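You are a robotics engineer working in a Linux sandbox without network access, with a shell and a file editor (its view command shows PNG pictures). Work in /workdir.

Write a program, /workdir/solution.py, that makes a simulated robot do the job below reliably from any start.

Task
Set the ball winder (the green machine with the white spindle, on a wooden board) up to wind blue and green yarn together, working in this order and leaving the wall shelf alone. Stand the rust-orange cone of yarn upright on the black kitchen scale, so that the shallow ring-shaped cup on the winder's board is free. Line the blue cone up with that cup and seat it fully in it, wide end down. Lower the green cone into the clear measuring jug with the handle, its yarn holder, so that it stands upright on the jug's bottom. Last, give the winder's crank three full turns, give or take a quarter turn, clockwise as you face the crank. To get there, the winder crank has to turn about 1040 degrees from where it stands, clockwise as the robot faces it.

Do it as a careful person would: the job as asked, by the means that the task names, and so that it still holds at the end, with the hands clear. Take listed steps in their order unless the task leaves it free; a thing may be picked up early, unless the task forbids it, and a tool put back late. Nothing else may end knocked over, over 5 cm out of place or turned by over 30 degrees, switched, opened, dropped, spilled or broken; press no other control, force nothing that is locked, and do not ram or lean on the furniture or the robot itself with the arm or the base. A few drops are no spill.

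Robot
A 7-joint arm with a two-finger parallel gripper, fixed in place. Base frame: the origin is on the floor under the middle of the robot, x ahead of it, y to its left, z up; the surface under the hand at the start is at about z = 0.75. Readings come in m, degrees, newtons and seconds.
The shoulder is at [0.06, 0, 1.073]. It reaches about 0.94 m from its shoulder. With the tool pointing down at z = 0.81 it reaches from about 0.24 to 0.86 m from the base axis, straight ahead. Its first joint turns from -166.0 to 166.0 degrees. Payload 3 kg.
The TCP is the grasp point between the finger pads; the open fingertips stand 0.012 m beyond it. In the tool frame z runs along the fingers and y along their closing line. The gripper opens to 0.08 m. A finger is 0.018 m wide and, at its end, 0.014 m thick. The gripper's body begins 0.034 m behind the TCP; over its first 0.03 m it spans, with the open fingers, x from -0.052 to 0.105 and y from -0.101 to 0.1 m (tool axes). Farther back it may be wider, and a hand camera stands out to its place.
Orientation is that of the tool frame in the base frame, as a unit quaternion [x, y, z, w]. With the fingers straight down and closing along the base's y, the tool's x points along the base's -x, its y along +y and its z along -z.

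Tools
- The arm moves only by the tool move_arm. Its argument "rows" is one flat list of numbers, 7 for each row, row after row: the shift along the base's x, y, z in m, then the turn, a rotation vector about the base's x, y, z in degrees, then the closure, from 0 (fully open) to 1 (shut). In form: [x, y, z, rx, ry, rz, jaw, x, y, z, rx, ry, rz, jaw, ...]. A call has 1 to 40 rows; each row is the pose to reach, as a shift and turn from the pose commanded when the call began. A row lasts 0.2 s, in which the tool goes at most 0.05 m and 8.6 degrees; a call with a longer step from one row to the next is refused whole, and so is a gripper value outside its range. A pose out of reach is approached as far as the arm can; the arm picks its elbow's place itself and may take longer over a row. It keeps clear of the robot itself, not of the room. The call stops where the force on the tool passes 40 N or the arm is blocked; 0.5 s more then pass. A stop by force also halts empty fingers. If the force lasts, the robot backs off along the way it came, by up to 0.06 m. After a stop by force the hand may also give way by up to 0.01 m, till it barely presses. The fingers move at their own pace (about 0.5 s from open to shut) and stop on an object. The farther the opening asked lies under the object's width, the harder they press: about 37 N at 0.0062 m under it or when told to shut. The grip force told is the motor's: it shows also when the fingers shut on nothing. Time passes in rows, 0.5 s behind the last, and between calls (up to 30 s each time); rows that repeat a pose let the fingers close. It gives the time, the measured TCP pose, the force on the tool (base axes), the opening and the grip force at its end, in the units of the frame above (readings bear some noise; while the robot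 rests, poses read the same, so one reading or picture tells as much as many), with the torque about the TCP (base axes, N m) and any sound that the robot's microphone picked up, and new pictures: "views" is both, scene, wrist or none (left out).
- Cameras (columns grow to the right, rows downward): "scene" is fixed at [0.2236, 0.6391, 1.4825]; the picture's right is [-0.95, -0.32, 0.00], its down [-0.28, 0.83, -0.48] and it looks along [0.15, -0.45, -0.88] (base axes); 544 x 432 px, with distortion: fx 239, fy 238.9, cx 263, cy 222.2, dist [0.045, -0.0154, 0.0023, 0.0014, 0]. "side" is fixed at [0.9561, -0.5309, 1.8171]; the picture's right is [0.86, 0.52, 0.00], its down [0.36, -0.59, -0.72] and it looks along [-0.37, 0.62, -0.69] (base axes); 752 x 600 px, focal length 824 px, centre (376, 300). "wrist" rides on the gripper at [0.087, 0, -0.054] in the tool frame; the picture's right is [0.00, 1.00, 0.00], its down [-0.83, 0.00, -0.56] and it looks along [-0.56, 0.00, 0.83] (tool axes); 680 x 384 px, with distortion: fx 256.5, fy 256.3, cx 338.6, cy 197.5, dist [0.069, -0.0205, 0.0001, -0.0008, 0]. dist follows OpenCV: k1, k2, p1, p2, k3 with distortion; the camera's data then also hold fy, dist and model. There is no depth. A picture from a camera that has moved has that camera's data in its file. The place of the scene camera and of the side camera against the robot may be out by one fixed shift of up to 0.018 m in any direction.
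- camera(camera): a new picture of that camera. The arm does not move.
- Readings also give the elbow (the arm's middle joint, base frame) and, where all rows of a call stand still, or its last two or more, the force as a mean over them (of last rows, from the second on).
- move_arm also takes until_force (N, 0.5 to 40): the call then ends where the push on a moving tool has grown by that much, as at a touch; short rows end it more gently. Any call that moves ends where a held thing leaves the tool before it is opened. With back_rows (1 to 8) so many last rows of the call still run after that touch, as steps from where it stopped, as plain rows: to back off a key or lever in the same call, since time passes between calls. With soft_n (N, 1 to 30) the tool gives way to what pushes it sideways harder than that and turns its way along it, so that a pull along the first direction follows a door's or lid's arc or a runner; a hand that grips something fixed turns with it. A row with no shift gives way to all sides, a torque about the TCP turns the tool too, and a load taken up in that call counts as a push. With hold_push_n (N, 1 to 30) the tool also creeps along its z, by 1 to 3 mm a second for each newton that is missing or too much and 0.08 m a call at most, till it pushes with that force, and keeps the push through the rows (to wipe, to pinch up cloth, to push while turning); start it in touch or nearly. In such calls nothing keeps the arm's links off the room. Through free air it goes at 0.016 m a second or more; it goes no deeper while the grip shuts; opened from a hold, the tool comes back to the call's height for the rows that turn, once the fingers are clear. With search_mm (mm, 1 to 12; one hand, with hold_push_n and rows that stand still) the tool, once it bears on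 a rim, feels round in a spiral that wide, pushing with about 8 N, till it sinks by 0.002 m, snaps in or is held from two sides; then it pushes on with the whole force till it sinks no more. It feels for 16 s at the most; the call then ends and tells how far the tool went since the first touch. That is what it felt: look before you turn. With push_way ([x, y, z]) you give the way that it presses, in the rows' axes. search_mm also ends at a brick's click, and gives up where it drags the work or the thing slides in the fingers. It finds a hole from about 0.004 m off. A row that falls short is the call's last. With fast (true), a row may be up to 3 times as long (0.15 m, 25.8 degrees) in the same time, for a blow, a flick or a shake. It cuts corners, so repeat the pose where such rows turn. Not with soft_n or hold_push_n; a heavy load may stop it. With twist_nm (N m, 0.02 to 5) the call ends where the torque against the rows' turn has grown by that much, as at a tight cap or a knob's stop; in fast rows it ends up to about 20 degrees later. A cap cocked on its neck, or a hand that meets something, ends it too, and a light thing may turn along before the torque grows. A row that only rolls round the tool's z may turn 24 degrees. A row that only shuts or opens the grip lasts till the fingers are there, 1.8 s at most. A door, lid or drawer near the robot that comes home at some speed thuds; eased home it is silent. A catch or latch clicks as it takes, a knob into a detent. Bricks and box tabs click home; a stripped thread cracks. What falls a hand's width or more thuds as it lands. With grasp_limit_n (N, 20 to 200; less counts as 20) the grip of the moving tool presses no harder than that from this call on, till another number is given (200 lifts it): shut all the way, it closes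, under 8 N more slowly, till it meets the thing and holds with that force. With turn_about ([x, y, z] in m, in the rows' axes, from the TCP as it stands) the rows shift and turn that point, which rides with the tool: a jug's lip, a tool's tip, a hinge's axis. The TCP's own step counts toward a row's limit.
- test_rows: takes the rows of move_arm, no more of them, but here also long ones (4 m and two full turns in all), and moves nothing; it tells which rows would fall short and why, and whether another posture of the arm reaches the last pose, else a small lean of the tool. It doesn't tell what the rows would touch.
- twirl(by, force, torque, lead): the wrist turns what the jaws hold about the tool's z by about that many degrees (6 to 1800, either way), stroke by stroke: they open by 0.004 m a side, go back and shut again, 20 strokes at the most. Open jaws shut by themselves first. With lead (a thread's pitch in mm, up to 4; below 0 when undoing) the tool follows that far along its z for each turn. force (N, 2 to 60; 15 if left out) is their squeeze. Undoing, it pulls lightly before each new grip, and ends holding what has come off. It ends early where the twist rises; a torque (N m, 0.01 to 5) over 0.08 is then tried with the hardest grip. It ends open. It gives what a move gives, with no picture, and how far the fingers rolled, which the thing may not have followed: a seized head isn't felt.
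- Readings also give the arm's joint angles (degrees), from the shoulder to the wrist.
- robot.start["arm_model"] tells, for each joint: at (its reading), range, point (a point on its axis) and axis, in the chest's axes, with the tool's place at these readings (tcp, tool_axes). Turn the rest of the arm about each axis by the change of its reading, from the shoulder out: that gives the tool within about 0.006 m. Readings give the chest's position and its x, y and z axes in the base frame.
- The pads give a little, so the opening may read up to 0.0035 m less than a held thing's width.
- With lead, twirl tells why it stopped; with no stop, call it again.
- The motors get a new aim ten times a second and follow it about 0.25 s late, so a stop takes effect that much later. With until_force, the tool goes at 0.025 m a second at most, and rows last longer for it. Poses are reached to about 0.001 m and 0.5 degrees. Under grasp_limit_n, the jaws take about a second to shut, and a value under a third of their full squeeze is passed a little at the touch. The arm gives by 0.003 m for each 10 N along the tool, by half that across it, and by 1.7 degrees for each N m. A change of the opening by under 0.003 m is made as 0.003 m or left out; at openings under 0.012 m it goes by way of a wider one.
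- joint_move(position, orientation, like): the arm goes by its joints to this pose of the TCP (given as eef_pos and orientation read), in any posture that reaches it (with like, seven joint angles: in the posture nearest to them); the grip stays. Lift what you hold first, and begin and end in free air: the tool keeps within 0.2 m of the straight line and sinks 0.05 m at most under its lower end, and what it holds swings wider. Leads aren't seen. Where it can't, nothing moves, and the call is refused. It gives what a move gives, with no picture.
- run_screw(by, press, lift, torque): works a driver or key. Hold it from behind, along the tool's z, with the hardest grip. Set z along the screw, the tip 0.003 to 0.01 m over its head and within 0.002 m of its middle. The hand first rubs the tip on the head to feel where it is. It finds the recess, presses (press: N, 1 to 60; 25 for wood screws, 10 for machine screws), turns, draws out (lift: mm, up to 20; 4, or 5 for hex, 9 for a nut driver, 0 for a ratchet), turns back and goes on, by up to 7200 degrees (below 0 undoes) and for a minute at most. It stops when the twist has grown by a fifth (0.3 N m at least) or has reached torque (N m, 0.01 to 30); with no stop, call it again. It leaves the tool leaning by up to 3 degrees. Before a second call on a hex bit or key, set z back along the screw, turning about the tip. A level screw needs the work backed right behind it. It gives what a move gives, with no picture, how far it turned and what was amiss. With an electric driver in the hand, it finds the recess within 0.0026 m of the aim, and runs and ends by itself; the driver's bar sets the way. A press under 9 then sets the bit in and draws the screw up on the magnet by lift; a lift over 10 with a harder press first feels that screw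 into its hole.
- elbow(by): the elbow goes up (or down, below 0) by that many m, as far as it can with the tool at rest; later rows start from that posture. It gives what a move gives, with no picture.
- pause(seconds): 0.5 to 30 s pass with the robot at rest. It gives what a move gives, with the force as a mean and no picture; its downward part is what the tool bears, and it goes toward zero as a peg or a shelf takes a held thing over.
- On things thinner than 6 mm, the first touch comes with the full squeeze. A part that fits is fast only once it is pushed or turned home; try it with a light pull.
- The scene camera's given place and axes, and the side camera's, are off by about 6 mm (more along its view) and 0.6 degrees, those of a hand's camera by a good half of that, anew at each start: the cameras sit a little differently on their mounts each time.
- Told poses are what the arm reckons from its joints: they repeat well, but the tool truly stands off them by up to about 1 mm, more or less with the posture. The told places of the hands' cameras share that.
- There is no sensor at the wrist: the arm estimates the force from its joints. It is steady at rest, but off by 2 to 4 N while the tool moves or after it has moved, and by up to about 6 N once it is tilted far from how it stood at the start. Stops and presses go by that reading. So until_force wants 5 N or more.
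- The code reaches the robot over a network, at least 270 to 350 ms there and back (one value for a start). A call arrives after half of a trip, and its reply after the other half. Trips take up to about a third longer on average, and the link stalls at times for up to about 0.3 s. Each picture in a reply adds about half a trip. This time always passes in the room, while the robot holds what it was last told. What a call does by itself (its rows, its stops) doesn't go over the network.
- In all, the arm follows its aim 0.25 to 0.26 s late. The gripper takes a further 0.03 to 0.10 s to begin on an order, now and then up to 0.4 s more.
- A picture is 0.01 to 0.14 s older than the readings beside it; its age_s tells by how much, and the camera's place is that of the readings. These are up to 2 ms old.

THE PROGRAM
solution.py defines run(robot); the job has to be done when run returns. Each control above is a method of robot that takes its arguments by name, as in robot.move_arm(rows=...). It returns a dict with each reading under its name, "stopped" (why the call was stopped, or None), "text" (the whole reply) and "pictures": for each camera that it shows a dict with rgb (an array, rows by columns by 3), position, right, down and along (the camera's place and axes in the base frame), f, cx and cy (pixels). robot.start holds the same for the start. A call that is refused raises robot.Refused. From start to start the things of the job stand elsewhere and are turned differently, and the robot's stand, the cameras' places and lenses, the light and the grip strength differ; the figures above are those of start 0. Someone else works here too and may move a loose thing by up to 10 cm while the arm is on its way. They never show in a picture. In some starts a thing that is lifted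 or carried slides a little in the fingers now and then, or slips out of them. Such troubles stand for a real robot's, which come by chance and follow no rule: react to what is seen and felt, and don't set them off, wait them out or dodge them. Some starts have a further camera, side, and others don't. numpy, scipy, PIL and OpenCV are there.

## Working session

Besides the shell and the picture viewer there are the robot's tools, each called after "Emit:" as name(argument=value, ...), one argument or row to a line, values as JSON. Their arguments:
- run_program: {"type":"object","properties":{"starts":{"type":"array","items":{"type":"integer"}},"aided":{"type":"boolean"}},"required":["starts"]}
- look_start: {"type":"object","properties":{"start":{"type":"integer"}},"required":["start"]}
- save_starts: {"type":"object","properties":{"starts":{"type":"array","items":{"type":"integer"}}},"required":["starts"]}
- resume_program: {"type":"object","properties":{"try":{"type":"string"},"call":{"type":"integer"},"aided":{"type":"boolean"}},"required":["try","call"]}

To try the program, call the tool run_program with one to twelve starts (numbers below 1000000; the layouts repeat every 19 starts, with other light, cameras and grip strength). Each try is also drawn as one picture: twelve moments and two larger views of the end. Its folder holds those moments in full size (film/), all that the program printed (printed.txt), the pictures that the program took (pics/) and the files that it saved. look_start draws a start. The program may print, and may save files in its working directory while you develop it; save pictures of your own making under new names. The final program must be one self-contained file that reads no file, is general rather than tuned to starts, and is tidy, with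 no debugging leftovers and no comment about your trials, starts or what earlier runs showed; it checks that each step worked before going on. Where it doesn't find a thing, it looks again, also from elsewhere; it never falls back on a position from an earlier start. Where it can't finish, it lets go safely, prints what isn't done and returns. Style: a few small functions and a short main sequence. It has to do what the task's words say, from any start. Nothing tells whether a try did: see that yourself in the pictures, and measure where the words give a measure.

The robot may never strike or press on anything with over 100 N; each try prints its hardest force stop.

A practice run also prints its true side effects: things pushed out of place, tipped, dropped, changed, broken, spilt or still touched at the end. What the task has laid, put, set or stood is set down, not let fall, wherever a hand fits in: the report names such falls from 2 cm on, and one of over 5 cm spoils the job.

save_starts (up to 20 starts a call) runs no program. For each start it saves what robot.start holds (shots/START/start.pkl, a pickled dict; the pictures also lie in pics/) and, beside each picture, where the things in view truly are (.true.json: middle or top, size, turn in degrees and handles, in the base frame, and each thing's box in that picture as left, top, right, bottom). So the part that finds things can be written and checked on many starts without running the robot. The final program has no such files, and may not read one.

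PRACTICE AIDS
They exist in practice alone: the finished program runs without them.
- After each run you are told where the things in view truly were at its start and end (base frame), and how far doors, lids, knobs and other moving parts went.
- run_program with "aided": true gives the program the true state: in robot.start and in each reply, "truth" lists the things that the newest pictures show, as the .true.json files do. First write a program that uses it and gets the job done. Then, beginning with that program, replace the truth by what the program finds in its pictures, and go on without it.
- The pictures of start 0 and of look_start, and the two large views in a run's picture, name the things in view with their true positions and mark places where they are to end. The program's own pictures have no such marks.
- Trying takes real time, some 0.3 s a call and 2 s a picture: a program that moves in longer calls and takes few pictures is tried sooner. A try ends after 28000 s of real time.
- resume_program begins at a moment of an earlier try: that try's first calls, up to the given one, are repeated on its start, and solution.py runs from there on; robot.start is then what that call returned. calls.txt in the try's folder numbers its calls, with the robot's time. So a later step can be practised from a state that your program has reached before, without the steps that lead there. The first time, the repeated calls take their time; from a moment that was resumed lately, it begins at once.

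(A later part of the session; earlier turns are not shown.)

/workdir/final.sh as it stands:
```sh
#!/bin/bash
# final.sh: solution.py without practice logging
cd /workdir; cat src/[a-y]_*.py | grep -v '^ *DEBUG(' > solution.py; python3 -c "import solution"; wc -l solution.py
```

Emit:
run_program(
  starts=[30002,30003],
  aided=true,
)

```text
start 30002: the program ran to its end; ended at 489 s after 234 calls; force stops 2, the hardest at 40 N; side effects: rust cone tipped; picture: runs/041_start30002/film.png
truly, at the start (base frame, m): cone of yarn middle [0.357, -0.824, 0.825], turned -135.0 degrees; kitchen scale pan top [0.628, -0.303, 0.768], turned -135.0 degrees; cone of yarn middle [0.091, -0.494, 0.809], turned -35.0 degrees; cone cup of the ball winder top [0.357, -0.824, 0.766], turned -135.0 degrees; cone of yarn middle [0.114, -0.285, 0.809], turned 128.0 degrees; dye jug top [0.365, -0.12, 0.754], turned 91.0 degrees; winder crank middle [0.161, -0.654, 0.83], turned to 40.0 degrees (shut 0.0, open 360.0); counter key middle [0.235, -0.543, 0.807], slid to -0.0 (shut 0.0, open 0.005); number wheel middle [0.248, -0.525, 0.777], turned to -0.0 degrees (shut 0.0, open 360.0); row counter middle [0.247, -0.53, 0.775], turned -135.0 degrees; stirring stick middle [0.398, -0.684, 1.235], turned -135.0 degrees; index card middle [0.414, -0.385, 0.75], turned -135.0 degrees; ink pad middle [0.523, -0.481, 0.758], turned -135.0 degrees; measuring jug middle [0.365, -0.106, 0.822], turned 91.0 degrees; winder spindle middle [0.251, -0.718, 0.838], turned to 200.0 degrees (shut 0.0, open 360.0); kitchen scale tare button middle [0.515, -0.268, 0.769], slid to -0.0 (shut 0.0, open 0.002)
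truly, at the end (base frame, m): cone of yarn middle [0.379, -0.516, 0.779], turned 57.0 degrees; kitchen scale pan top [0.628, -0.303, 0.768], turned -135.0 degrees; cone of yarn middle [0.091, -0.494, 0.809], turned -35.0 degrees; cone cup of the ball winder top [0.357, -0.824, 0.766], turned -135.0 degrees; cone of yarn middle [0.114, -0.285, 0.809], turned 128.0 degrees; dye jug top [0.365, -0.12, 0.754], turned 91.0 degrees; winder crank middle [0.161, -0.654, 0.83], turned to 40.0 degrees (shut 0.0, open 360.0); counter key middle [0.235, -0.543, 0.807], slid to -0.0 (shut 0.0, open 0.005); stirring stick middle [0.398, -0.684, 1.235], turned -135.0 degrees; number wheel middle [0.248, -0.525, 0.777], turned to -0.0 degrees (shut 0.0, open 360.0); row counter middle [0.247, -0.53, 0.775], turned -135.0 degrees; rubber stamp middle [0.483, -0.605, 0.789], turned -133.0 degrees; weaving comb middle [0.372, -0.632, 0.755], turned -130.0 degrees; winder spindle middle [0.251, -0.718, 0.838], turned to 200.0 degrees (shut 0.0, open 360.0); index card middle [0.414, -0.385, 0.75], turned -135.0 degrees; ink pad middle [0.523, -0.481, 0.758], turned -135.0 degrees
truly, parts that move: winder crank turns from 0 (shut) to 360 (open) degrees: 40 at the start, 40 to 40 on the way, 40 at the end; counter key slides from 0 (shut) to 5 (open) mm: -0 at the start, -0 to -0 on the way, -0 at the end; number wheel turns from 0 (shut) to 360 (open) degrees: -0 at the start, -0 to -0 on the way, -0 at the end; winder spindle turns from 0 (shut) to 360 (open) degrees: 200 at the start, 200 to 200 on the way, 200 at the end; kitchen scale tare button slides from 0 (shut) to 2 (open) mm: -0 at the start, -0 to -0 on the way, -0 at the end; mister trigger turns from 0 (shut) to 20 (open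) degrees: -0 at the start, -0 to -0 on the way, -0 at the end; button box lid turns from 0 (shut) to 100 (open) degrees: -0 at the start, -0 to -0 on the way, -0 at the end; yellow weft row slides from 0 (shut) to 90 (open) mm: 60 at the start, 60 to 60 on the way, 60 at the end
the rust cone slipped out of the fingers
the rust cone had fallen over
the rust cone had fallen over
stopped, the rust cone would not stand in its place; not done: rust cone onto the scale; blue cone into the cup; green cone into the jug; three turns of the crank
calls 234 pics 68 clock 488.9 cpu 72

start 30003: the program ran to its end; ended at 509 s after 220 calls; force stops 1, the hardest at 40 N; side effects: none; picture: runs/041_start30003/film.png
truly, at the start (base frame, m): cone of yarn middle [0.935, -0.08, 0.825], turned -90.0 degrees; kitchen scale pan top [0.758, 0.48, 0.768], turned -90.0 degrees; cone of yarn middle [0.417, 0.212, 0.809], turned 18.0 degrees; cone cup of the ball winder top [0.935, -0.08, 0.766], turned -90.0 degrees; cone of yarn middle [0.576, 0.181, 0.809], turned -54.0 degrees; dye jug top [0.484, 0.454, 0.754], turned 176.0 degrees; winder crank middle [0.676, -0.099, 0.83], turned to 40.0 degrees (shut 0.0, open 360.0); counter key middle [0.65, 0.032, 0.807], slid to -0.0 (shut 0.0, open 0.005); stirring stick middle [0.865, 0.047, 1.235], turned -90.0 degrees; number wheel middle [0.646, 0.054, 0.777], turned to -0.0 degrees (shut 0.0, open 360.0); row counter middle [0.65, 0.05, 0.775], turned -90.0 degrees; index card middle [0.665, 0.27, 0.75], turned -90.0 degrees
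truly, at the end (base frame, m): cone of yarn middle [0.762, 0.49, 0.827], turned -55.0 degrees; kitchen scale pan top [0.758, 0.48, 0.768], turned -90.0 degrees; cone of yarn middle [0.936, -0.079, 0.825], turned 51.0 degrees; cone cup of the ball winder top [0.935, -0.08, 0.766], turned -90.0 degrees; cone of yarn middle [0.483, 0.454, 0.813], turned -82.0 degrees; dye jug top [0.484, 0.454, 0.754], turned 176.0 degrees; winder crank middle [0.676, -0.089, 0.836], turned to 1096.9 degrees (shut 0.0, open 360.0); winder spindle middle [0.785, -0.08, 0.838], turned to 5484.4 degrees (shut 0.0, open 360.0); counter key middle [0.65, 0.032, 0.807], slid to -0.0 (shut 0.0, open 0.005); lap loom middle [0.81, -0.31, 0.767], turned -90.0 degrees; row counter middle [0.65, 0.05, 0.775], turned -90.0 degrees; number wheel middle [0.646, 0.054, 0.777], turned to -0.0 degrees (shut 0.0, open 360.0); yellow weft row middle [0.822, -0.31, 0.781], slid to 0.06 (shut 0.0, open 0.09); stirring stick middle [0.865, 0.047, 1.235], turned -90.0 degrees; weaving comb middle [0.809, 0.075, 0.755], turned -88.0 degrees; tape measure middle [0.94, -0.1, 1.263], turned -90.0 degrees
truly, parts that move: winder crank turns from 0 (shut) to 360 (open) degrees: 40 at the start, 40 to 1096.9 on the way, 1096.9 at the end; counter key slides from 0 (shut) to 5 (open) mm: -0 at the start, -0 to -0 on the way, -0 at the end; number wheel turns from 0 (shut) to 360 (open) degrees: -0 at the start, -0 to -0 on the way, -0 at the end; kitchen scale tare button slides from 0 (shut) to 2 (open) mm: -0 at the start, -0 to -0 on the way, -0 at the end; winder spindle turns from 0 (shut) to 360 (open) degrees: 200 at the start, 200 to 5484.4 on the way, 5484.4 at the end; mister trigger turns from 0 (shut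) to 20 (open) degrees: -0 at the start, -0 to -0 on the way, -0 at the end; yellow weft row slides from 0 (shut) to 90 (open) mm: 60 at the start, 60 to 60 on the way, 60 at the end; carder feed roller turns from 0 (shut) to 360 (open) degrees: 0 at the start, 0 to 0 on the way, 0 at the end
the rust cone slipped out of the fingers
the rust cone slipped out of the fingers
the rust cone slipped out of the fingers
done: rust cone onto the scale
done: blue cone into the cup
done: green cone into the jug
done: three turns of the crank
calls 220 pics 56 clock 507.8 cpu 40
```

```bash
cd /workdir && ./final.sh; cmp solution.py v/final_040.py && echo same; python3 rs.py 041; ls runs | tail -20
```

```text
1059 solution.py
same
== 041_start30002 calls 234 pics 68 clock 488.9 cpu 72 | winds 0 picks 1
   pan 0.38 0.49 | jug 0.35 | margin -20.33 -20.33 | lean 4.31 | fallen 1.02 1.04
   36 t79 24 carry/deliver [0.381,-0.67,0.902] r0.74 tw137 ti-36 w 0.0 F [0.7,1.5,-0.3] STOP 8: LOST is now the me 
    cone [ 0.469 -0.698 0.779] tilt 96 yaw -39.0 
    MOVED rubber stamp [ 0.481 -0.608 0.789] -> [ 0.483 -0.605 0.789]
    MOVED weaving comb [ 0.368 -0.636 0.755] -> [ 0.367 -0.63 0.755]
    MOVED pen pot [ 0.495 -0.778 0.799] -> [ 0.499 -0.781 0.799]
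    cone [ 0.469 -0.698 0.779] tilt 96 yaw -39.0 
   67 t158 25 carry/put_aside [0.465,-0.69,0.909] r0.80 tw124 ti-1 w 0.0 F [0.7,3.0,-0.8] STOP 4: LOST is now the me 
    cone [ 0.475 -0.71 0.779] tilt 96 yaw -49.0 
    MOVED water beaker [ 0.544 -0.7 0.797] -> [ 0.555 -0.701 0.797]
    MOVED weaving comb [ 0.367 -0.63 0.755] -> [ 0.372 -0.632 0.755]
    MOVED pen pot [ 0.499 -0.781 0.799] -> [ 0.506 -0.788 0.799]
    cone [ 0.475 -0.71 0.779] tilt 96 yaw -49.0 
   84 t203 5 pick/rust_onto_scale [0.471,-0.705,0.788] r0.82 tw140 ti-17 w 0.0798 F [0.6,3.1,-0.2] STOP 5: the force on the tool changed b
   91 t225 8 withdraw/move_to/look_down [0.375,-0.508,0.944] r0.60 tw-0 ti-16 w 0.08 F [0.6,0.5,-1.5] STOP 6: the arm was blocked; the com
    cone [ 0.379 -0.516 0.779] tilt 96 yaw 57.0 
    MOVED water beaker [ 0.555 -0.701 0.797] -> [ 0.56 -0.701 0.797]
   93 t228 6 withdraw/move_to/look_down [0.372,-0.504,0.947] r0.59 tw-0 ti-17 w 0.08 F [-0.1,1.1,-0.8] STOP 4: the arm was blocked; the co
    cone [ 0.379 -0.516 0.779] tilt 96 yaw 57.0 
   95 t230 6 withdraw/move_to/look_down [0.369,-0.5,0.949] r0.59 tw-0 ti-18 w 0.08 F [-0.1,0.0,-1.7] STOP 4: the arm was blocked (hand on 
    cone [ 0.379 -0.516 0.779] tilt 96 yaw 57.0 
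   97 t233 6 withdraw/move_to/look_down [0.366,-0.496,0.952] r0.58 tw-0 ti-19 w 0.08 F [-0.7,-0.2,-1.8] STOP 4: the arm was blocked (hand 
    cone [ 0.379 -0.516 0.779] tilt 96 yaw 57.0 
   99 t238 6 withdraw/move_to/pick [0.363,-0.493,0.954] r0.58 tw-0 ti-20 w 0.08 F [-0.2,0.9,-1.7] STOP 4: the arm was blocked (hand on som
   100 t239 6 withdraw/move_to/look_down [0.36,-0.489,0.956] r0.57 tw-0 ti-21 w 0.08 F [-0.1,-0.2,-1.3] STOP 4: the arm was blocked (hand 
    cone [ 0.379 -0.516 0.779] tilt 96 yaw 57.0 
   102 t242 6 withdraw/move_to/look_down [0.357,-0.486,0.958] r0.57 tw-0 ti-22 w 0.08 F [0.3,-0.4,-1.9] STOP 4: the arm was blocked (hand 
    cone [ 0.379 -0.516 0.779] tilt 96 yaw 57.0 
   104 t244 6 withdraw/move_to/look_down [0.353,-0.481,0.962] r0.56 tw-0 ti-23 w 0.08 F [1.3,-0.8,-0.8] STOP 4: the arm was blocked (hand 
    cone [ 0.379 -0.516 0.779] tilt 96 yaw 57.0 
   106 t247 5 withdraw/move_to/look_down [0.35,-0.476,0.966] r0.56 tw-0 ti-25 w 0.08 F [0.3,0.1,-1.7] STOP 4: the arm was blocked (hand on
    cone [ 0.379 -0.516 0.779] tilt 96 yaw 57.0 
   108 t251 5 withdraw/move_to/pick [0.346,-0.47,0.971] r0.55 tw-0 ti-26 w 0.08 F [0.5,-0.6,-2.3] STOP 4: the arm was blocked; the command
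   109 t253 5 withdraw/move_to/look_down [0.341,-0.465,0.975] r0.54 tw-0 ti-28 w 0.08 F [-0.1,-1.0,-0.9] STOP 4: the arm was blocked; the 
    cone [ 0.379 -0.516 0.779] tilt 96 yaw 57.0 
   111 t255 5 withdraw/move_to/look_down [0.338,-0.461,0.983] r0.54 tw-0 ti-29 w 0.08 F [0.5,-1.2,-1.3] STOP 4: the arm was blocked; the c
    cone [ 0.379 -0.516 0.779] tilt 96 yaw 57.0 
   113 t258 5 withdraw/move_to/look_down [0.336,-0.458,0.986] r0.54 tw-0 ti-29 w 0.08 F [-1.0,-1.7,-1.3] STOP 4: the arm was blocked; the 
    cone [ 0.379 -0.516 0.779] tilt 96 yaw 57.0 
   115 t261 5 withdraw/move_to/look_down [0.334,-0.456,0.992] r0.53 tw-0 ti-30 w 0.08 F [-0.8,-1.1,0.7] STOP 4: the arm was blocked; the c
    cone [ 0.379 -0.516 0.779] tilt 96 yaw 57.0 
   117 t265 5 withdraw/move_to/pick [0.333,-0.455,0.994] r0.53 tw-0 ti-31 w 0.08 F [-1.3,-2.3,1.1] STOP 4: the arm was blocked; the comman
   118 t266 5 withdraw/move_to/look_down [0.332,-0.454,0.996] r0.53 tw-0 ti-31 w 0.08 F [-1.1,-1.4,-0.2] STOP 4: the arm was blocked; the 
    cone [ 0.379 -0.516 0.779] tilt 96 yaw 57.0 
   132 t294 8 move_to/pick [0.364,-0.505,1.025] r0.59 tw171 ti16 w 0.08 F [-1.6,-0.8,-1.2] STOP 3: the arm was blocked (hand on something 
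    cone [ 0.379 -0.516 0.779] tilt 96 yaw 57.0 
   147 t322 8 move_to/pick [0.369,-0.512,1.025] r0.60 tw170 ti17 w 0.08 F [0.3,-0.7,-0.5] STOP 2: the force on the tool passed its limit a
   148 t323 4 withdraw/move_to/look_down [0.37,-0.514,1.026] r0.60 tw170 ti16 w 0.08 F [0.0,0.4,-0.5] STOP 4: the arm was blocked; the com
    cone [ 0.379 -0.516 0.779] tilt 96 yaw 57.0 
   160 t345 8 move_to/pick [0.369,-0.513,1.017] r0.60 tw170 ti16 w 0.08 F [-0.1,-0.1,-1.1] STOP 3: the force on the tool passed its limit 
   161 t347 4 withdraw/move_to/look_down [0.37,-0.512,1.018] r0.60 tw170 ti16 w 0.08 F [-0.3,0.6,-1.2] STOP 4: the arm was blocked; the co
    cone [ 0.379 -0.516 0.779] tilt 96 yaw 57.0 
   173 t370 8 move_to/pick [0.363,-0.506,1.014] r0.59 tw171 ti15 w 0.08 F [-0.2,0.7,-1.0] STOP 3: the arm was blocked; the commanded pose 
    cone [ 0.379 -0.516 0.779] tilt 96 yaw 57.0 
   188 t399 8 move_to/pick [0.363,-0.506,1.017] r0.59 tw171 ti16 w 0.08 F [-0.6,-0.3,-1.7] STOP 3: the arm was blocked (hand on something 
    cone [ 0.379 -0.516 0.779] tilt 96 yaw 57.0 
   203 t428 8 move_to/pick [0.362,-0.506,1.018] r0.59 tw171 ti16 w 0.08 F [-0.5,-0.5,-1.2] STOP 3: the arm was blocked; the commanded pose
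    cone [ 0.379 -0.516 0.779] tilt 96 yaw 57.0 
   218 t458 8 move_to/pick [0.363,-0.506,1.022] r0.59 tw171 ti16 w 0.08 F [0.6,0.4,-0.7] STOP 3: the arm was blocked; the commanded pose i
    cone [ 0.379 -0.516 0.779] tilt 96 yaw 57.0 
   233 t487 8 move_to/pick [0.363,-0.506,1.023] r0.59 tw171 ti16 w 0.08 F [-0.2,-1.0,0.7] STOP 3: the arm was blocked (hand on something o
== 041_start30003 calls 220 pics 56 clock 507.8 cpu 40 | winds 0 picks 6
   pan 0.42 0.64 | jug 0.19 0.37 | margin 1.59 4.0 | lean 0.28 0.7 | down 0.859/0.0542 0.858/0.0535 | cup 0.57 0.69 | knob 0.52 0.63
   33 t78 32 carry/deliver [0.878,-0.021,0.903] r0.82 tw167 ti-33 w 0.0 F [2.8,0.5,-0.2] STOP 7: LOST is now the me 
    cone [ 0.892 -0.032 0.83 ] tilt 9 yaw -94.0 
   48 t113 21 carry/deliver [0.758,0.103,0.894] r0.71 tw118 ti-33 w 0.0 F [2.4,-0.1,3.3] STOP 7: LOST is now the me 
    MOVED weaving comb [0.81 0.06 0.755] -> [0.808 0.075 0.755]
   65 t147 17 carry/deliver [0.715,0.189,0.897] r0.68 tw133 ti-33 w 0.0 F [2.5,0.5,-0.4] STOP 6: LOST is now the me 
    cone [0.76 0.124 0.815] tilt 11 yaw -81.0 
   176 t401 14 move_to/look_down/see_crank [0.658,-0.094,0.788] r0.61 tw8 ti20 w 0.0299 F [2.2,0.3,-2.5] STOP 2: the force on the tool pas
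034_start2017
034_start2018
034_start2019
035_start2015
036_start2015
037_start2015
038_start2015
039_start2015
040_start30001
040_start30002
040_start30003
040_start30004
040_start30005
040_start30006
040_start30007
040_start30008
040_start30009
040_start30010
041_start30002
041_start30003
```

```bash
cd /workdir && cat src/g_job* | head -500
```

```text
# ---------------------------------------------------------------- looking for things

class Thing(NamedTuple):
    """spot gives its likely places in views of the whole table, find its exact place near a guess."""
    name: str
    spot: Callable
    find: Callable


SCALE = Thing('scale', spot_pan, find_pan)
MEASURING_JUG = Thing('jug', spot_jug, find_jug)
WINDER_CUP = Thing('cup', lambda views: [w.cup for w in [find_winder(views)] if w], find_cup)
CONES = {colour: Thing(f'{colour} cone', partial(spot_cone, colour=colour), partial(find_cone, colour=colour))
         for colour in ('rust', 'blue', 'green')}


def yaws(best, step=10):
    """The yaws that the hand can take, those nearest to the best one first."""
    return sorted(range(-90, 201, step), key=lambda yaw: abs(yaw - best))


def place_of(found):
    return found.foot if isinstance(found, Cone) else found


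def spotted(thing, views, find=None):
    """A thing's place in views of the whole table, or None."""
    found = ((find or thing.find)(views, guess) for guess in thing.spot(views))
    return next((place_of(f) for f in found if f is not None), None)


def sweep(arm, ways, radius, height, yaw, tilt):
    """Pictures from an arc round the robot."""
    poses = [(at_height(SHOULDER + radius * unit(way), height), attitude(way + yaw, tilt)) for way in ways]
    return [arm.look() for pose in poses if arm.swing(*pose)]


def overview(arm, middle, again):
    """Pictures of the whole table; each further time from other places, and wider."""
    ends = np.clip(middle + (70 + 25 * again) * np.array([-1, 1]), -95 - 15 * again, 95 + 15 * again)
    return sweep(arm, np.linspace(*ends, 5 + again), 0.32 + 0.06 * again, TABLE + 0.4 - 0.03 * again, 0, -8)


def survey(arm):
    """Finds all things of the job and maps the table."""
    middle, views = bearing(arm.position), []
    for again in range(3):
        views += overview(arm, middle, again)
        arm.camera.balance(views)
        winder, pan = find_winder(views), spotted(SCALE, views)
        ends = [middle + 30 if pan is None else bearing(pan), bearing(winder.spindle) if winder else middle - 30]
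        views += sweep(arm, np.linspace(*ends, 3), 0.55, TABLE + 0.32 - 0.015 * again, 180, -45)
        arm.camera.calibrate(views)
        winder = find_winder(views)
        places = {thing.name: spotted(thing, views) for thing in (SCALE, MEASURING_JUG)}
        for colour in ('blue', 'green'):
            places[f'{colour} cone'] = spotted(CONES[colour], views, partial(find_standing, colour=colour, reach=0.03))
        missing = [name for name, place in {'winder': winder, **places}.items() if place is None]
        if not missing:
            return Room(arm.chain, views, winder, {**places, 'cup': winder.cup, 'rust cone': winder.cup})
    raise Unfinished('not found: ' + ', '.join(missing))


def withdraw(arm, room):
    way = room.way_out(room.heights(), *arm.pose)
    return arm.is_at(*way[-1]) or arm.follow(way)


def move_to(arm, room, pose):
    """Takes the empty hand up and straight to a like pose where that way is free, else round by the robot."""
    heights = room.heights()
    way_in = room.way_out(heights, *pose)[::-1] + [pose]
    direct = [room.way_out(heights, *arm.pose)[0], *way_in[-2:]]
    alike = (pose[1] * arm.turn.inv()).magnitude() < 0.8 and abs(arm.joints[2]) < 0.7
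    if alike and all(room.margin(heights, p) > 0.012 for p in path(direct)[1:]) and arm.follow(direct):
        return True
    upright = way_in[0][0], attitude(heading(pose[1].apply([0, 1, 0])) - 90, 0)
    return withdraw(arm, room) and (arm.swing(*way_in[0]) or arm.swing(*upright)) and arm.follow(way_in[1:])


def look_down(arm, room, place):
    """A picture from above a place."""
    turns = [attitude(bearing(place) + yaw, tilt) for yaw in yaws(twist(*arm.pose), 45) for tilt in (-34, -22)]
    poses = [(at_height(place - turn.apply(CAMERA + 0.3 * GAZE), z), turn)
             for turn in turns for z in (LOW + 0.07, LOW + 0.04, LOW + 0.01)]
    move_to(arm, room, room.choose(poses, room.heights(), enough=0.015))
    arm.grip(OPEN)
    return arm.look()


def seek(arm, room, thing):
    """Looks for a thing from up to three sides: where it was last seen, then wherever it may be."""
    guesses, sweeps = [room.places[thing.name]], 0
    for _ in range(8):
        if not guesses:
            withdraw(arm, room)
            guesses, sweeps = list(thing.spot(overview(arm, bearing(room.places[thing.name]), sweeps % 2))), sweeps + 1
            continue
        guess, views = guesses.pop(0), []
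        for aside in (0, 0.12 * unit(bearing(guess) + 120), 0.12 * unit(bearing(guess) - 120)):
            views.append(look_down(arm, room, guess + aside))
            found = thing.find(views, guess)
            if found is not None and apart(place_of(found), guess) < 0.08:
                room.places[thing.name] = place_of(found)
                return found
            if found is not None:
                guesses.insert(0, place_of(found))
                break
    raise Unfinished(f'the {thing.name} is not to be seen')


# ---------------------------------------------------------------- moving a cone

class Grip(NamedTuple):
    """How a cone is held: how far above its foot, and how the tool is tilted and leaned."""
    height: float
    tilt: float
    lean: float = 0

    def pose(self, foot, yaw):
        return foot + self.height * UP, attitude(bearing(foot) + yaw, self.tilt, self.lean)


class Move(NamedTuple):
    """A cone, where it goes, and how."""
    colour: str
    target: Thing
    tolerance: float  # how far from the target's middle it may stand
    grip: Grip
    yaw: float = 180
    opening: float = OPEN  # as far as the fingers may open there
    deepest: float = TABLE  # as low as the hand may go there

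    @property
    def cone(self):
        return CONES[self.colour]

    def is_done(self, cone, target):
        return cone.tilt == 0 and apart(cone.foot, target) < self.tolerance and abs(cone.foot[2] - target[2]) < 0.006


# For a cone that stands where its own grip can't get at it.
SPARE_GRIPS = [Grip(0.092, tilt) for tilt in (-15, -50, -65)]
# For a cone that lies: first the grips with which it can be stood up again.
LYING_GRIPS = ([Grip(0.092, tilt) for tilt in (-70, -80, 55, 65, -55, -90)],
               [Grip(height, tilt) for height in (0.085, 0.06) for tilt in (65, 80, 100, 120, 135, -80, -100, -120)])


def slanted_grip(room):
    """The grip with which the hand best reaches the cup, over the winder and under the shelf."""
    options = itertools.product([Grip(0.092, tilt) for tilt in (-33, -36, -39, -30, -42)], range(130, 201, 10))
    return room.choose(options, room.heights('rust cone'),
                       lambda o: [o[0].pose(room.winder.cup + z * UP, o[1]) for z in (0, 0.06)], enough=0.015)[0]


def approach(place, turn):
    """The poses by which the open fingers come down on both sides of a place."""
    closing = turn.apply([0, 1, 0])
    above = place + 0.06 * (UP - closing * closing[2])
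    return [(at_height(above, max(above[2], LOW - 0.04)), turn), (above, turn), (place, turn)]


def choose_grasp(room, move, cone):
    """A grip and the hand's pose for it. A lying cone may be taken askew, from one side and by the fingertips."""
    def grasp(grip, yaw, skew=0, roll=0):
        turn = spin(skew) * cone.turn * attitude(yaw + roll, grip.tilt)
        return grip, (cone.point(grip.height) - turn.apply(0.0003 * abs(roll) * UP), turn)

    def best(options, enough, least):
        return room.choose(options, heights, lambda option: approach(*option[1])[::-1], enough, least)

    heights = room.heights(move.cone.name)
    if cone.lies:
        return best([grasp(grip, heading(cone.axis) + 180 * (grip.tilt < 0), skew, roll) for grips in LYING_GRIPS
                     for skew in (0, 12, -12, 25, -25) for roll in (0, 10, -10, 20, -20, 30, -30) for grip in grips],
                    0.006, -0.012) or (None, None)
    usual, *others = ([grasp(grip, bearing(cone.foot) + yaw) for yaw in yaws(move.yaw)]
                      for grip in [move.grip, *SPARE_GRIPS])
    return best(usual, 0.02, -0.004) or best(sum(others, usual), 0.01, -0.012) or (None, None)


def pick(arm, room, move, cone):
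    """Closes the hand on a cone, looking on the way down that it is still there. The grip, or None."""
    def still_there():
        return cone.tilt > 0 or find_standing([arm.look()], cone.foot, move.colour, 0.009)

    grip, pose = choose_grasp(room, move, cone)
    if grip and move_to(arm, room, approach(*pose)[0]):
        arm.grip(OPEN)
        if still_there():
            arm.follow(approach(*pose)[1:], until_force=8)
            if arm.is_at(*pose) and still_there():
                arm.grip(0)
    return grip if arm.holding else None


def carry(arm, room, heights, grip, place, yaw, radius=0.045):
    """Carries the held cone low over the table to above a place, and brings the hand to that yaw there."""
    way = room.route(heights, arm.position - grip.height * UP, place, radius) + arm.slid * UP
    options = [[[grip.pose(foot + lift * UP, middle + change) for change in range(-45, 46, 15)]
                for lift in np.arange(6) * 0.02]
               for foot, middle in zip(way, np.linspace(twist(*arm.pose), yaw, len(way)))]
    poses = room.thread(heights, options)
    return bool(poses) and arm.follow(poses + [(poses[-1][0], grip.pose(place, yaw)[1])], step=0.045)


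def set_down(arm, move, place):
    """Lowers the held cone till it touches or the hand may go no deeper; lets go if it is then on the place's level."""
    goal = place + move.grip.height * UP
    levels = arm.position[2], max(goal[2] - 0.025, move.deepest)
    arm.follow([(at_height(goal, z), arm.turn) for z in levels], until_force=6)
    if not (arm.holding and -0.02 < arm.position[2] - goal[2] < arm.slid + 0.013):
        return False
    arm.release(move.opening)
    return True


def deliver(arm, room, move):
    """Brings the held cone to its target, which is looked at once more before the cone goes down."""
    grip, name = move.grip, move.target.name
    for _ in range(3):
        place = room.places[name]
        yaw = room.choose(yaws(move.yaw), room.heights(move.cone.name, name),
                          lambda yaw: [grip.pose(place + z * UP, yaw) for z in (0, 0.04)])
        if arm.holding and carry(arm, room, room.heights(move.cone.name), grip, place, yaw):
            view = arm.look()
            view.hide(Cone(arm.position - grip.height * UP).rims())
            seen = move.target.find([view], place)
            if seen is None:
                return False
            room.places[name] = seen
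            if apart(seen, place) < 0.03 and set_down(arm, move, seen):
                return True
    return False


def let_go(arm):
    """Lowers what the hand holds till it rests, opens and rises."""
    if arm.holding:
        arm.go(at_height(arm.position, TABLE + 0.02), until_force=6)
        arm.release(OPEN)


def put_aside(arm, room, move, grip, lying):
    """Takes the held cone to the bare table and stands it there, or lays it down where the arm can't do that."""
    def ending(option):
        last, place, yaw = option
        top = at_height(place, max(TABLE + 0.12, room.under(clutter, place) + 0.05) + arm.slid)
        return path([(top, held.pose(place, yaw)[1]), (top, last.pose(place, yaw)[1]), last.pose(place, yaw)])

    _, lean, pitch = arm.turn.as_euler('ZXY', degrees=True)
    held, radius = (Grip(0.02, 180 - pitch, lean), 0.1) if lying else (grip, 0.045)
    heights, side = room.heights(move.cone.name), np.sign(grip.tilt)
    clutter, places = widened(heights, radius), room.bare_places(heights, arm.position)
    stand = itertools.product([grip, Grip(grip.height, grip.tilt - 15 * side)], places, yaws(twist(*arm.pose), 30))
    lay = [(Grip(0.04, grip.tilt - 96 * side), place, yaw) for yaw in yaws(90 - 90 * side, 30) for place in places]
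    option = (room.choose(stand, heights, lambda o: ending(o)[::-1], 0.01, least=0.003)
              or room.choose(lay, heights, ending, 0.01))
    if carry(arm, room, heights, held, *option[1:], radius):
        arm.follow(ending(option)[:-1])
    let_go(arm)


def move_cone(arm, room, move):
    """Sets a cone down on its target and sees that it stands there; starts over where that fails.
    One that slipped into its place is set down anew, unless the hand has no room to open there."""
    placed = False
    for _ in range(14):
        target, cone = seek(arm, room, move.target), seek(arm, room, move.cone)
        if move.is_done(cone, target) and (placed or move.opening < OPEN):
            return
        grip = pick(arm, room, move, cone)
        placed = grip == move.grip and deliver(arm, room, move)
        if arm.holding:
            print(f'the {move.cone.name}', 'had fallen over' if cone.lies else 'needs a new grip')
            put_aside(arm, room, move, grip, cone.lies)
        elif grip and not placed:
            print(f'the {move.cone.name} slipped out of the fingers')
        if grip:
            room.places[move.cone.name] = room.places[move.target.name] if placed else at_height(arm.position, TABLE)
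    withdraw(arm, room)
    raise Unfinished(f'the {move.cone.name} would not stand in its place')


# ---------------------------------------------------------------- the crank

CRANK_TURN, STROKE = 1060, 45


def see_crank(arm, room):
    """The crank's angle, as seen from both sides of it."""
    views = []
    for back, left in ((-0.12, 0.08), (-0.12, -0.08), (-0.07, 0), (-0.17, 0)):
        views.append(look_down(arm, room, room.winder.point(back, left)))
        spindle, _ = locate(views, room.winder.spindle, SPINDLE, 0.004)
        winder = Winder(spindle, unit(heading(room.places['cup'] - spindle)))
        angle = find_knob(views, winder) if len(views) > 1 else None
        if angle is not None:
            room.winder = winder
            return angle
    raise Unfinished('the crank is not to be seen')


def on_knob(winder, angle, middle):
    """The hand's pose at an angle of a stroke. The knob rolls between the pads, and the hand rolls a little too."""
    rock = 8 * (angle - middle) / STROKE
    lean = np.radians(13 + rock)
    roll = -KNOB_RADIUS * np.radians(angle - middle - rock) * np.clip(2 * np.sin(np.radians(middle)), -1, 1)
    place = winder.knob(angle) - 0.007 * winder.along + (0.003 + roll) * winder.offset(0, -np.sin(lean), np.cos(lean))
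    return at_height(place, max(place[2], TABLE + 0.027)), attitude(heading(winder.along), 20, 13 + rock)


def wind(arm, room, angle, goal):
    """Turns the crank in short strokes with a fresh grip for each; returns the angle that it surely reached."""
    ends = np.linspace(angle, goal, int(np.ceil((goal - angle) / STROKE)) + 1)
    place, turn = on_knob(room.winder, angle, ends[:2].mean())
    arm.grip(0.03)
    if move_to(arm, room, (at_height(place, LOW), turn)) and arm.follow([(place, turn)], until_force=8):
        for first, last in zip(ends, ends[1:]):
            stroke = [on_knob(room.winder, a, (first + last) / 2) for a in np.linspace(first, last, 5)]
            arm.opening = 0.0135
            if not arm.follow(stroke[:1] + stroke, until_force=25) or arm.width < 0.0145:
                break
            angle, arm.opening = last, 0.026
            regrip = on_knob(room.winder, last, 1.5 * last - 0.5 * first)
            if not arm.follow([stroke[-1], regrip], start=stroke[-1], until_force=25):
                break
    arm.grip(0.03)
    return angle


def turn_crank(arm, room):
    """Winds on till the pictures confirm the whole turn."""
    angle = see_crank(arm, room)
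    goal = angle + CRANK_TURN
    for _ in range(8):
        reached = wind(arm, room, angle, goal)
        angle = reached + (see_crank(arm, room) - reached + 180) % 360 - 180
        if angle > goal - 25:
            return
    raise Unfinished(f'the crank is {goal - angle:.0f} degrees short')


# ---------------------------------------------------------------- the job

def rust_onto_scale(arm, room):
    move_cone(arm, room, Move('rust', SCALE, 0.04, slanted_grip(room)))


def blue_into_cup(arm, room):
    move_cone(arm, room, Move('blue', WINDER_CUP, 0.011, slanted_grip(room)))


def green_into_jug(arm, room):
    deepest = TABLE + JUG_HEIGHT - 0.032  # the palm is then just over the rim
    move_cone(arm, room, Move('green', MEASURING_JUG, 0.014, Grip(0.101, 0), yaw=0, opening=0.055, deepest=deepest))


STEPS = {'rust cone onto the scale': rust_onto_scale, 'blue cone into the cup': blue_into_cup,
         'green cone into the jug': green_into_jug, 'three turns of the crank': turn_crank}


def run(robot):
    arm, left = Arm(robot), list(STEPS)
    try:
        room = survey(arm)
        for name, step in STEPS.items():
            step(arm, room)
            left.remove(name)
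            print('done:', name)
    except (Unfinished, robot.Refused) as trouble:
        let_go(arm)
        print(f'stopped, {trouble}; not done:', '; '.join(left))
```

```bash
cd /workdir && ls runs/041_start30002 runs/041_start30002/film; sed -n 25,140p runs/041_start30002/log.txt | cut -c1-260
```

```text
runs/041_start30002:
calls.txt
film
film.png
log.pkl
log.txt
pics
printed.txt
solution.py

runs/041_start30002/film:
00_0s.png
01_38s.png
02_54s.png
03_83s.png
04_109s.png
05_145s.png
06_171s.png
07_225s.png
08_280s.png
09_349s.png
10_411s.png
11_489s.png
      cone [ 0.357 -0.824  0.825] tilt 0 yaw -135.0 rel [ -11. -738. -325.]
      cone [ 0.091 -0.494  0.809] tilt 0 yaw -35.0 rel [-277. -408. -341.]
      cone [ 0.114 -0.285  0.809] tilt 0 yaw 128.0 rel [-254. -199. -341.]
      crank 40.0
9 t12 joint 0 swing/sweep/overview [0.374, 0.06, 1.15] r0.32 tw0 ti-8 w 0.08 F [-2.1, -0.9, -0.7] q [10, -38, 0, 141, 0, 85, 0]  
10 PIC 4 sweep overview survey
      cone [ 0.357 -0.824  0.825] tilt 0 yaw -135.0 rel [ -17. -884. -325.]
      cone [ 0.091 -0.494  0.809] tilt 0 yaw -35.0 rel [-283. -554. -341.]
      cone [ 0.114 -0.285  0.809] tilt 0 yaw 128.0 rel [-260. -345. -341.]
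      crank 40.0
        . winder 0.59 0.14
        . pan 0.79
11 t16 joint 0 swing/sweep/survey [0.523, -0.072, 1.095] r0.47 tw90 ti0 w 0.08 F [-1.9, 2.6, 0.3] q [-10, -24, 0, 145, 1, 40, -91]  
12 t20 joint 0 swing/sweep/survey [0.543, -0.263, 1.07] r0.55 tw180 ti-45 w 0.08 F [-0.1, 3.6, -1.1] q [-28, -9, -1, 149, -2, -6, -178]  
13 PIC 5 sweep survey
      cone [ 0.357 -0.824  0.825] tilt 0 yaw -135.0 rel [-186. -561. -245.]
      cone [ 0.091 -0.494  0.809] tilt 0 yaw -35.0 rel [-452. -231. -261.]
      cone [ 0.114 -0.285  0.809] tilt 0 yaw 128.0 rel [-429.  -22. -261.]
      crank 40.0
14 t22 joint 0 swing/sweep/survey [0.399, -0.433, 1.07] r0.55 tw180 ti-45 w 0.08 F [1.4, 3.5, 0.0] q [-48, -9, -5, 149, -8, -5, -173]  
15 PIC 6 sweep survey
      cone [ 0.357 -0.824  0.825] tilt 0 yaw -135.0 rel [ -42. -391. -245.]
      cone [ 0.091 -0.494  0.809] tilt 0 yaw -35.0 rel [-308.  -61. -261.]
      cone [ 0.114 -0.285  0.809] tilt 0 yaw 128.0 rel [-285.  148. -261.]
      crank 40.0
16 t24 joint 0 swing/sweep/survey [0.198, -0.533, 1.07] r0.55 tw180 ti-45 w 0.08 F [-0.7, 1.9, -1.1] q [-75, -9, -2, 149, -6, -5, -175]  
17 PIC 7 sweep survey
      cone [ 0.357 -0.824  0.825] tilt 0 yaw -135.0 rel [ 159. -291. -245.]
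      cone [ 0.091 -0.494  0.809] tilt 0 yaw -35.0 rel [-107.   39. -261.]
      cone [ 0.114 -0.285  0.809] tilt 0 yaw 128.0 rel [ -84.  248. -261.]
      crank 40.0
        . winder 0.69 0.38
        . pan 0.84
        . jug 0.35 0.35 0.04 0.02
        . stand 0.88 0.69
        . stand 0.93 0.92
        . margin 20.66
        . margin 17.93
        . margin 16.25
        . margin 4.0
        . margin 4.0
18 t38 joint 0 swing/move_to/look_down [0.587, -0.286, 1.04] r0.60 tw180 ti-22 w 0.08 F [-1.7, 0.5, -1.6] q [-39, 2, 10, 128, -1, 27, -179]  
19 t41 move_ 5 move_to/look_down/seek [0.625, -0.304, 1.01] r0.64 tw180 ti-22 w 0.08 F [-1.8, 1.4, -0.5] q [-38, 12, 10, 121, -4, 26, -177]  
20 PIC 8 look_down seek move_cone
      cone [ 0.357 -0.824  0.825] tilt 0 yaw -135.0 rel [-268. -520. -185.]
      cone [ 0.091 -0.494  0.809] tilt 0 yaw -35.0 rel [-534. -190. -201.]
      cone [ 0.114 -0.285  0.809] tilt 0 yaw 128.0 rel [-511.   19. -201.]
      crank 40.0
        . pan 0.85
        . margin 14.07
        . margin 4.0
        . margin 16.32
        . margin 16.32
21 t44 move_ 5 withdraw/move_to/look_down [0.588, -0.284, 1.04] r0.60 tw180 ti-22 w 0.08 F [0.1, 2.1, -1.9] q [-39, 2, 10, 128, 0, 28, -180]  
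22 t46 joint 0 swing/move_to/look_down [0.262, -0.564, 1.041] r0.60 tw180 ti-34 w 0.08 F [0.7, 3.4, -1.7] q [-58, 1, -12, 136, 2, 9, -182]  
23 t49 move_ 11 move_to/look_down/seek [0.344, -0.784, 0.949] r0.83 tw180 ti-34 w 0.08 F [-0.6, 3.3, 0.1] q [-66, 47, -4, 79, 7, 20, -184]  
24 PIC 9 look_down seek move_cone
      cone [ 0.357 -0.824  0.825] tilt 0 yaw -135.0 rel [  13.  -40. -124.]
      cone [ 0.091 -0.494  0.809] tilt 0 yaw -35.0 rel [-253.  290. -140.]
      cone [ 0.114 -0.285  0.809] tilt 0 yaw 128.0 rel [-230.  499. -140.]
      crank 40.0
        . margin 10.97
        . margin 4.0
        . margin 4.0
        . margin 4.0
25 t53 move_ 11 withdraw/move_to/look_down [0.264, -0.564, 1.04] r0.60 tw180 ti-34 w 0.08 F [-0.7, 1.8, 0.1] q [-65, 1, -5, 136, 0, 9, -179]  
26 t54 joint 0 swing/move_to/look_down [0.334, -0.534, 1.04] r0.60 tw180 ti-34 w 0.08 F [-1.1, 2.2, -0.2] q [-61, 1, -2, 136, 0, 9, -180]  
27 t57 move_ 9 move_to/look_down/seek [0.414, -0.696, 0.98] r0.78 tw180 ti-34 w 0.08 F [-0.8, 2.7, 0.6] q [-64, 34, 1, 96, -2, 16, -179]  
28 PIC 10 look_down seek move_cone
      cone [ 0.357 -0.824  0.825] tilt 0 yaw -135.0 rel [ -57. -128. -155.]
      cone [ 0.091 -0.494  0.809] tilt 0 yaw -35.0 rel [-323.  202. -171.]
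      cone [ 0.114 -0.285  0.809] tilt 0 yaw 128.0 rel [-300.  411. -171.]
      crank 40.0
        . stand 0.91 0.77
        . stand 0.54 0.63
        . lean 4.31
        . margin 19.4
        . margin 16.64
        . margin 4.0
        . margin 4.0
29 t61 move_ 9 withdraw/move_to/pick [0.332, -0.534, 1.04] r0.60 tw180 ti-34 w 0.08 F [-1.2, 0.6, -1.3] q [-67, 1, 4, 136, -1, 9, -180]  
30 t64 joint 0 swing/move_to/pick [0.264, -0.564, 1.039] r0.60 tw140 ti-36 w 0.08 F [0.4, -0.3, -1.1] q [-64, 3, -4, 128, -50, 31, -98]  
31 t68 move_ 12 move_to/pick/move_cone [0.357, -0.826, 0.918] r0.88 tw140 ti-36 w 0.08 F [-1.4, 1.7, 0.1] q [-69, 66, 4, 45, -39, 47, -116]  
32 PIC 11 still_there pick move_cone
      cone [ 0.357 -0.824  0.825] tilt 0 yaw -135.0 rel [ -0.   2. -93.]
      cone [ 0.091 -0.494  0.809] tilt 0 yaw -35.0 rel [-266.  332. -109.]
      cone [ 0.114 -0.285  0.809] tilt 0 yaw 128.0 rel [-243.  540. -109.]
      crank 40.0
        . stand 0.83 0.74
33 t72 move_ 4 pick/move_cone/rust_onto_scale [0.358, -0.824, 0.859] r0.88 tw140 ti-36 w 0.08 F [-1.6, 1.1, -0.4] q [-68, 72, 3, 42, -39, 44, -115]  
34 PIC 12 still_there pick move_cone
      cone [ 0.357 -0.824  0.825] tilt 0 yaw -135.0 rel [ -1.  -0. -34.]
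      cone [ 0.091 -0.494  0.809] tilt 0 yaw -35.0 rel [-267.  330.  -50.]
      cone [ 0.114 -0.285  0.809] tilt 0 yaw 128.0 rel [-244.  539.  -50.]
      crank 40.0
        . stand 0.81 0.64
35 t74 move_ 4 grip/pick/move_cone [0.357, -0.824, 0.859] r0.88 tw140 ti-36 w 0.0531 F [-1.9, 1.6, 0.0] q [-68, 72, 3, 43, -39, 43, -115]  
        . margin 20.97
36 t79 move_ 24 carry/deliver/move_cone [0.381, -0.67, 0.902] r0.74 tw137 ti-36 w 0.0 F [0.7, 1.5, -0.3] q [-62, 37, -1, 96, -54, 30, -92] stopped in row 8: the held thing left the tool; the commanded pose is now the me 
        . margin 20.97
        . margin 20.97
        . margin 24.9
        . margin 24.6
        . margin 18.43
37 t83 move_ 15 move_to/look_down/seek [0.615, -0.264, 1.01] r0.61 tw132 ti-34 w 0.0 F [-0.7, 1.9, -0.7] q [-38, 9, 16, 123, -51, 37, -90]  
38 t85 move_ 4 grip/look_down/seek [0.615, -0.264, 1.01] r0.61 tw132 ti-34 w 0.08 F [-0.7, 1.9, -0.7] q [-38, 9, 16, 123, -51, 37, -90]  
39 PIC 13 look_down seek move_cone
      cone [ 0.469 -0.698  0.779] tilt 96 yaw -39.0 rel [-146. -434. -231.]
      cone [ 0.091 -0.494  0.809] tilt 0 yaw -35.0 rel [-524. -230. -201.]
      cone [ 0.114 -0.285  0.809] tilt 0 yaw 128.0 rel [-501.  -21. -201.]
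      crank 40.0
        . pan 0.85
        . margin 19.77
        . margin 19.77
        . margin 24.54
40 t89 move_ 14 move_to/look_down/seek [0.394, -0.63, 0.95] r0.71 tw133 ti-34 w 0.08 F [-0.4, -0.2, -1.2] q [-60, 29, 0, 102, -49, 36, -92]  
```

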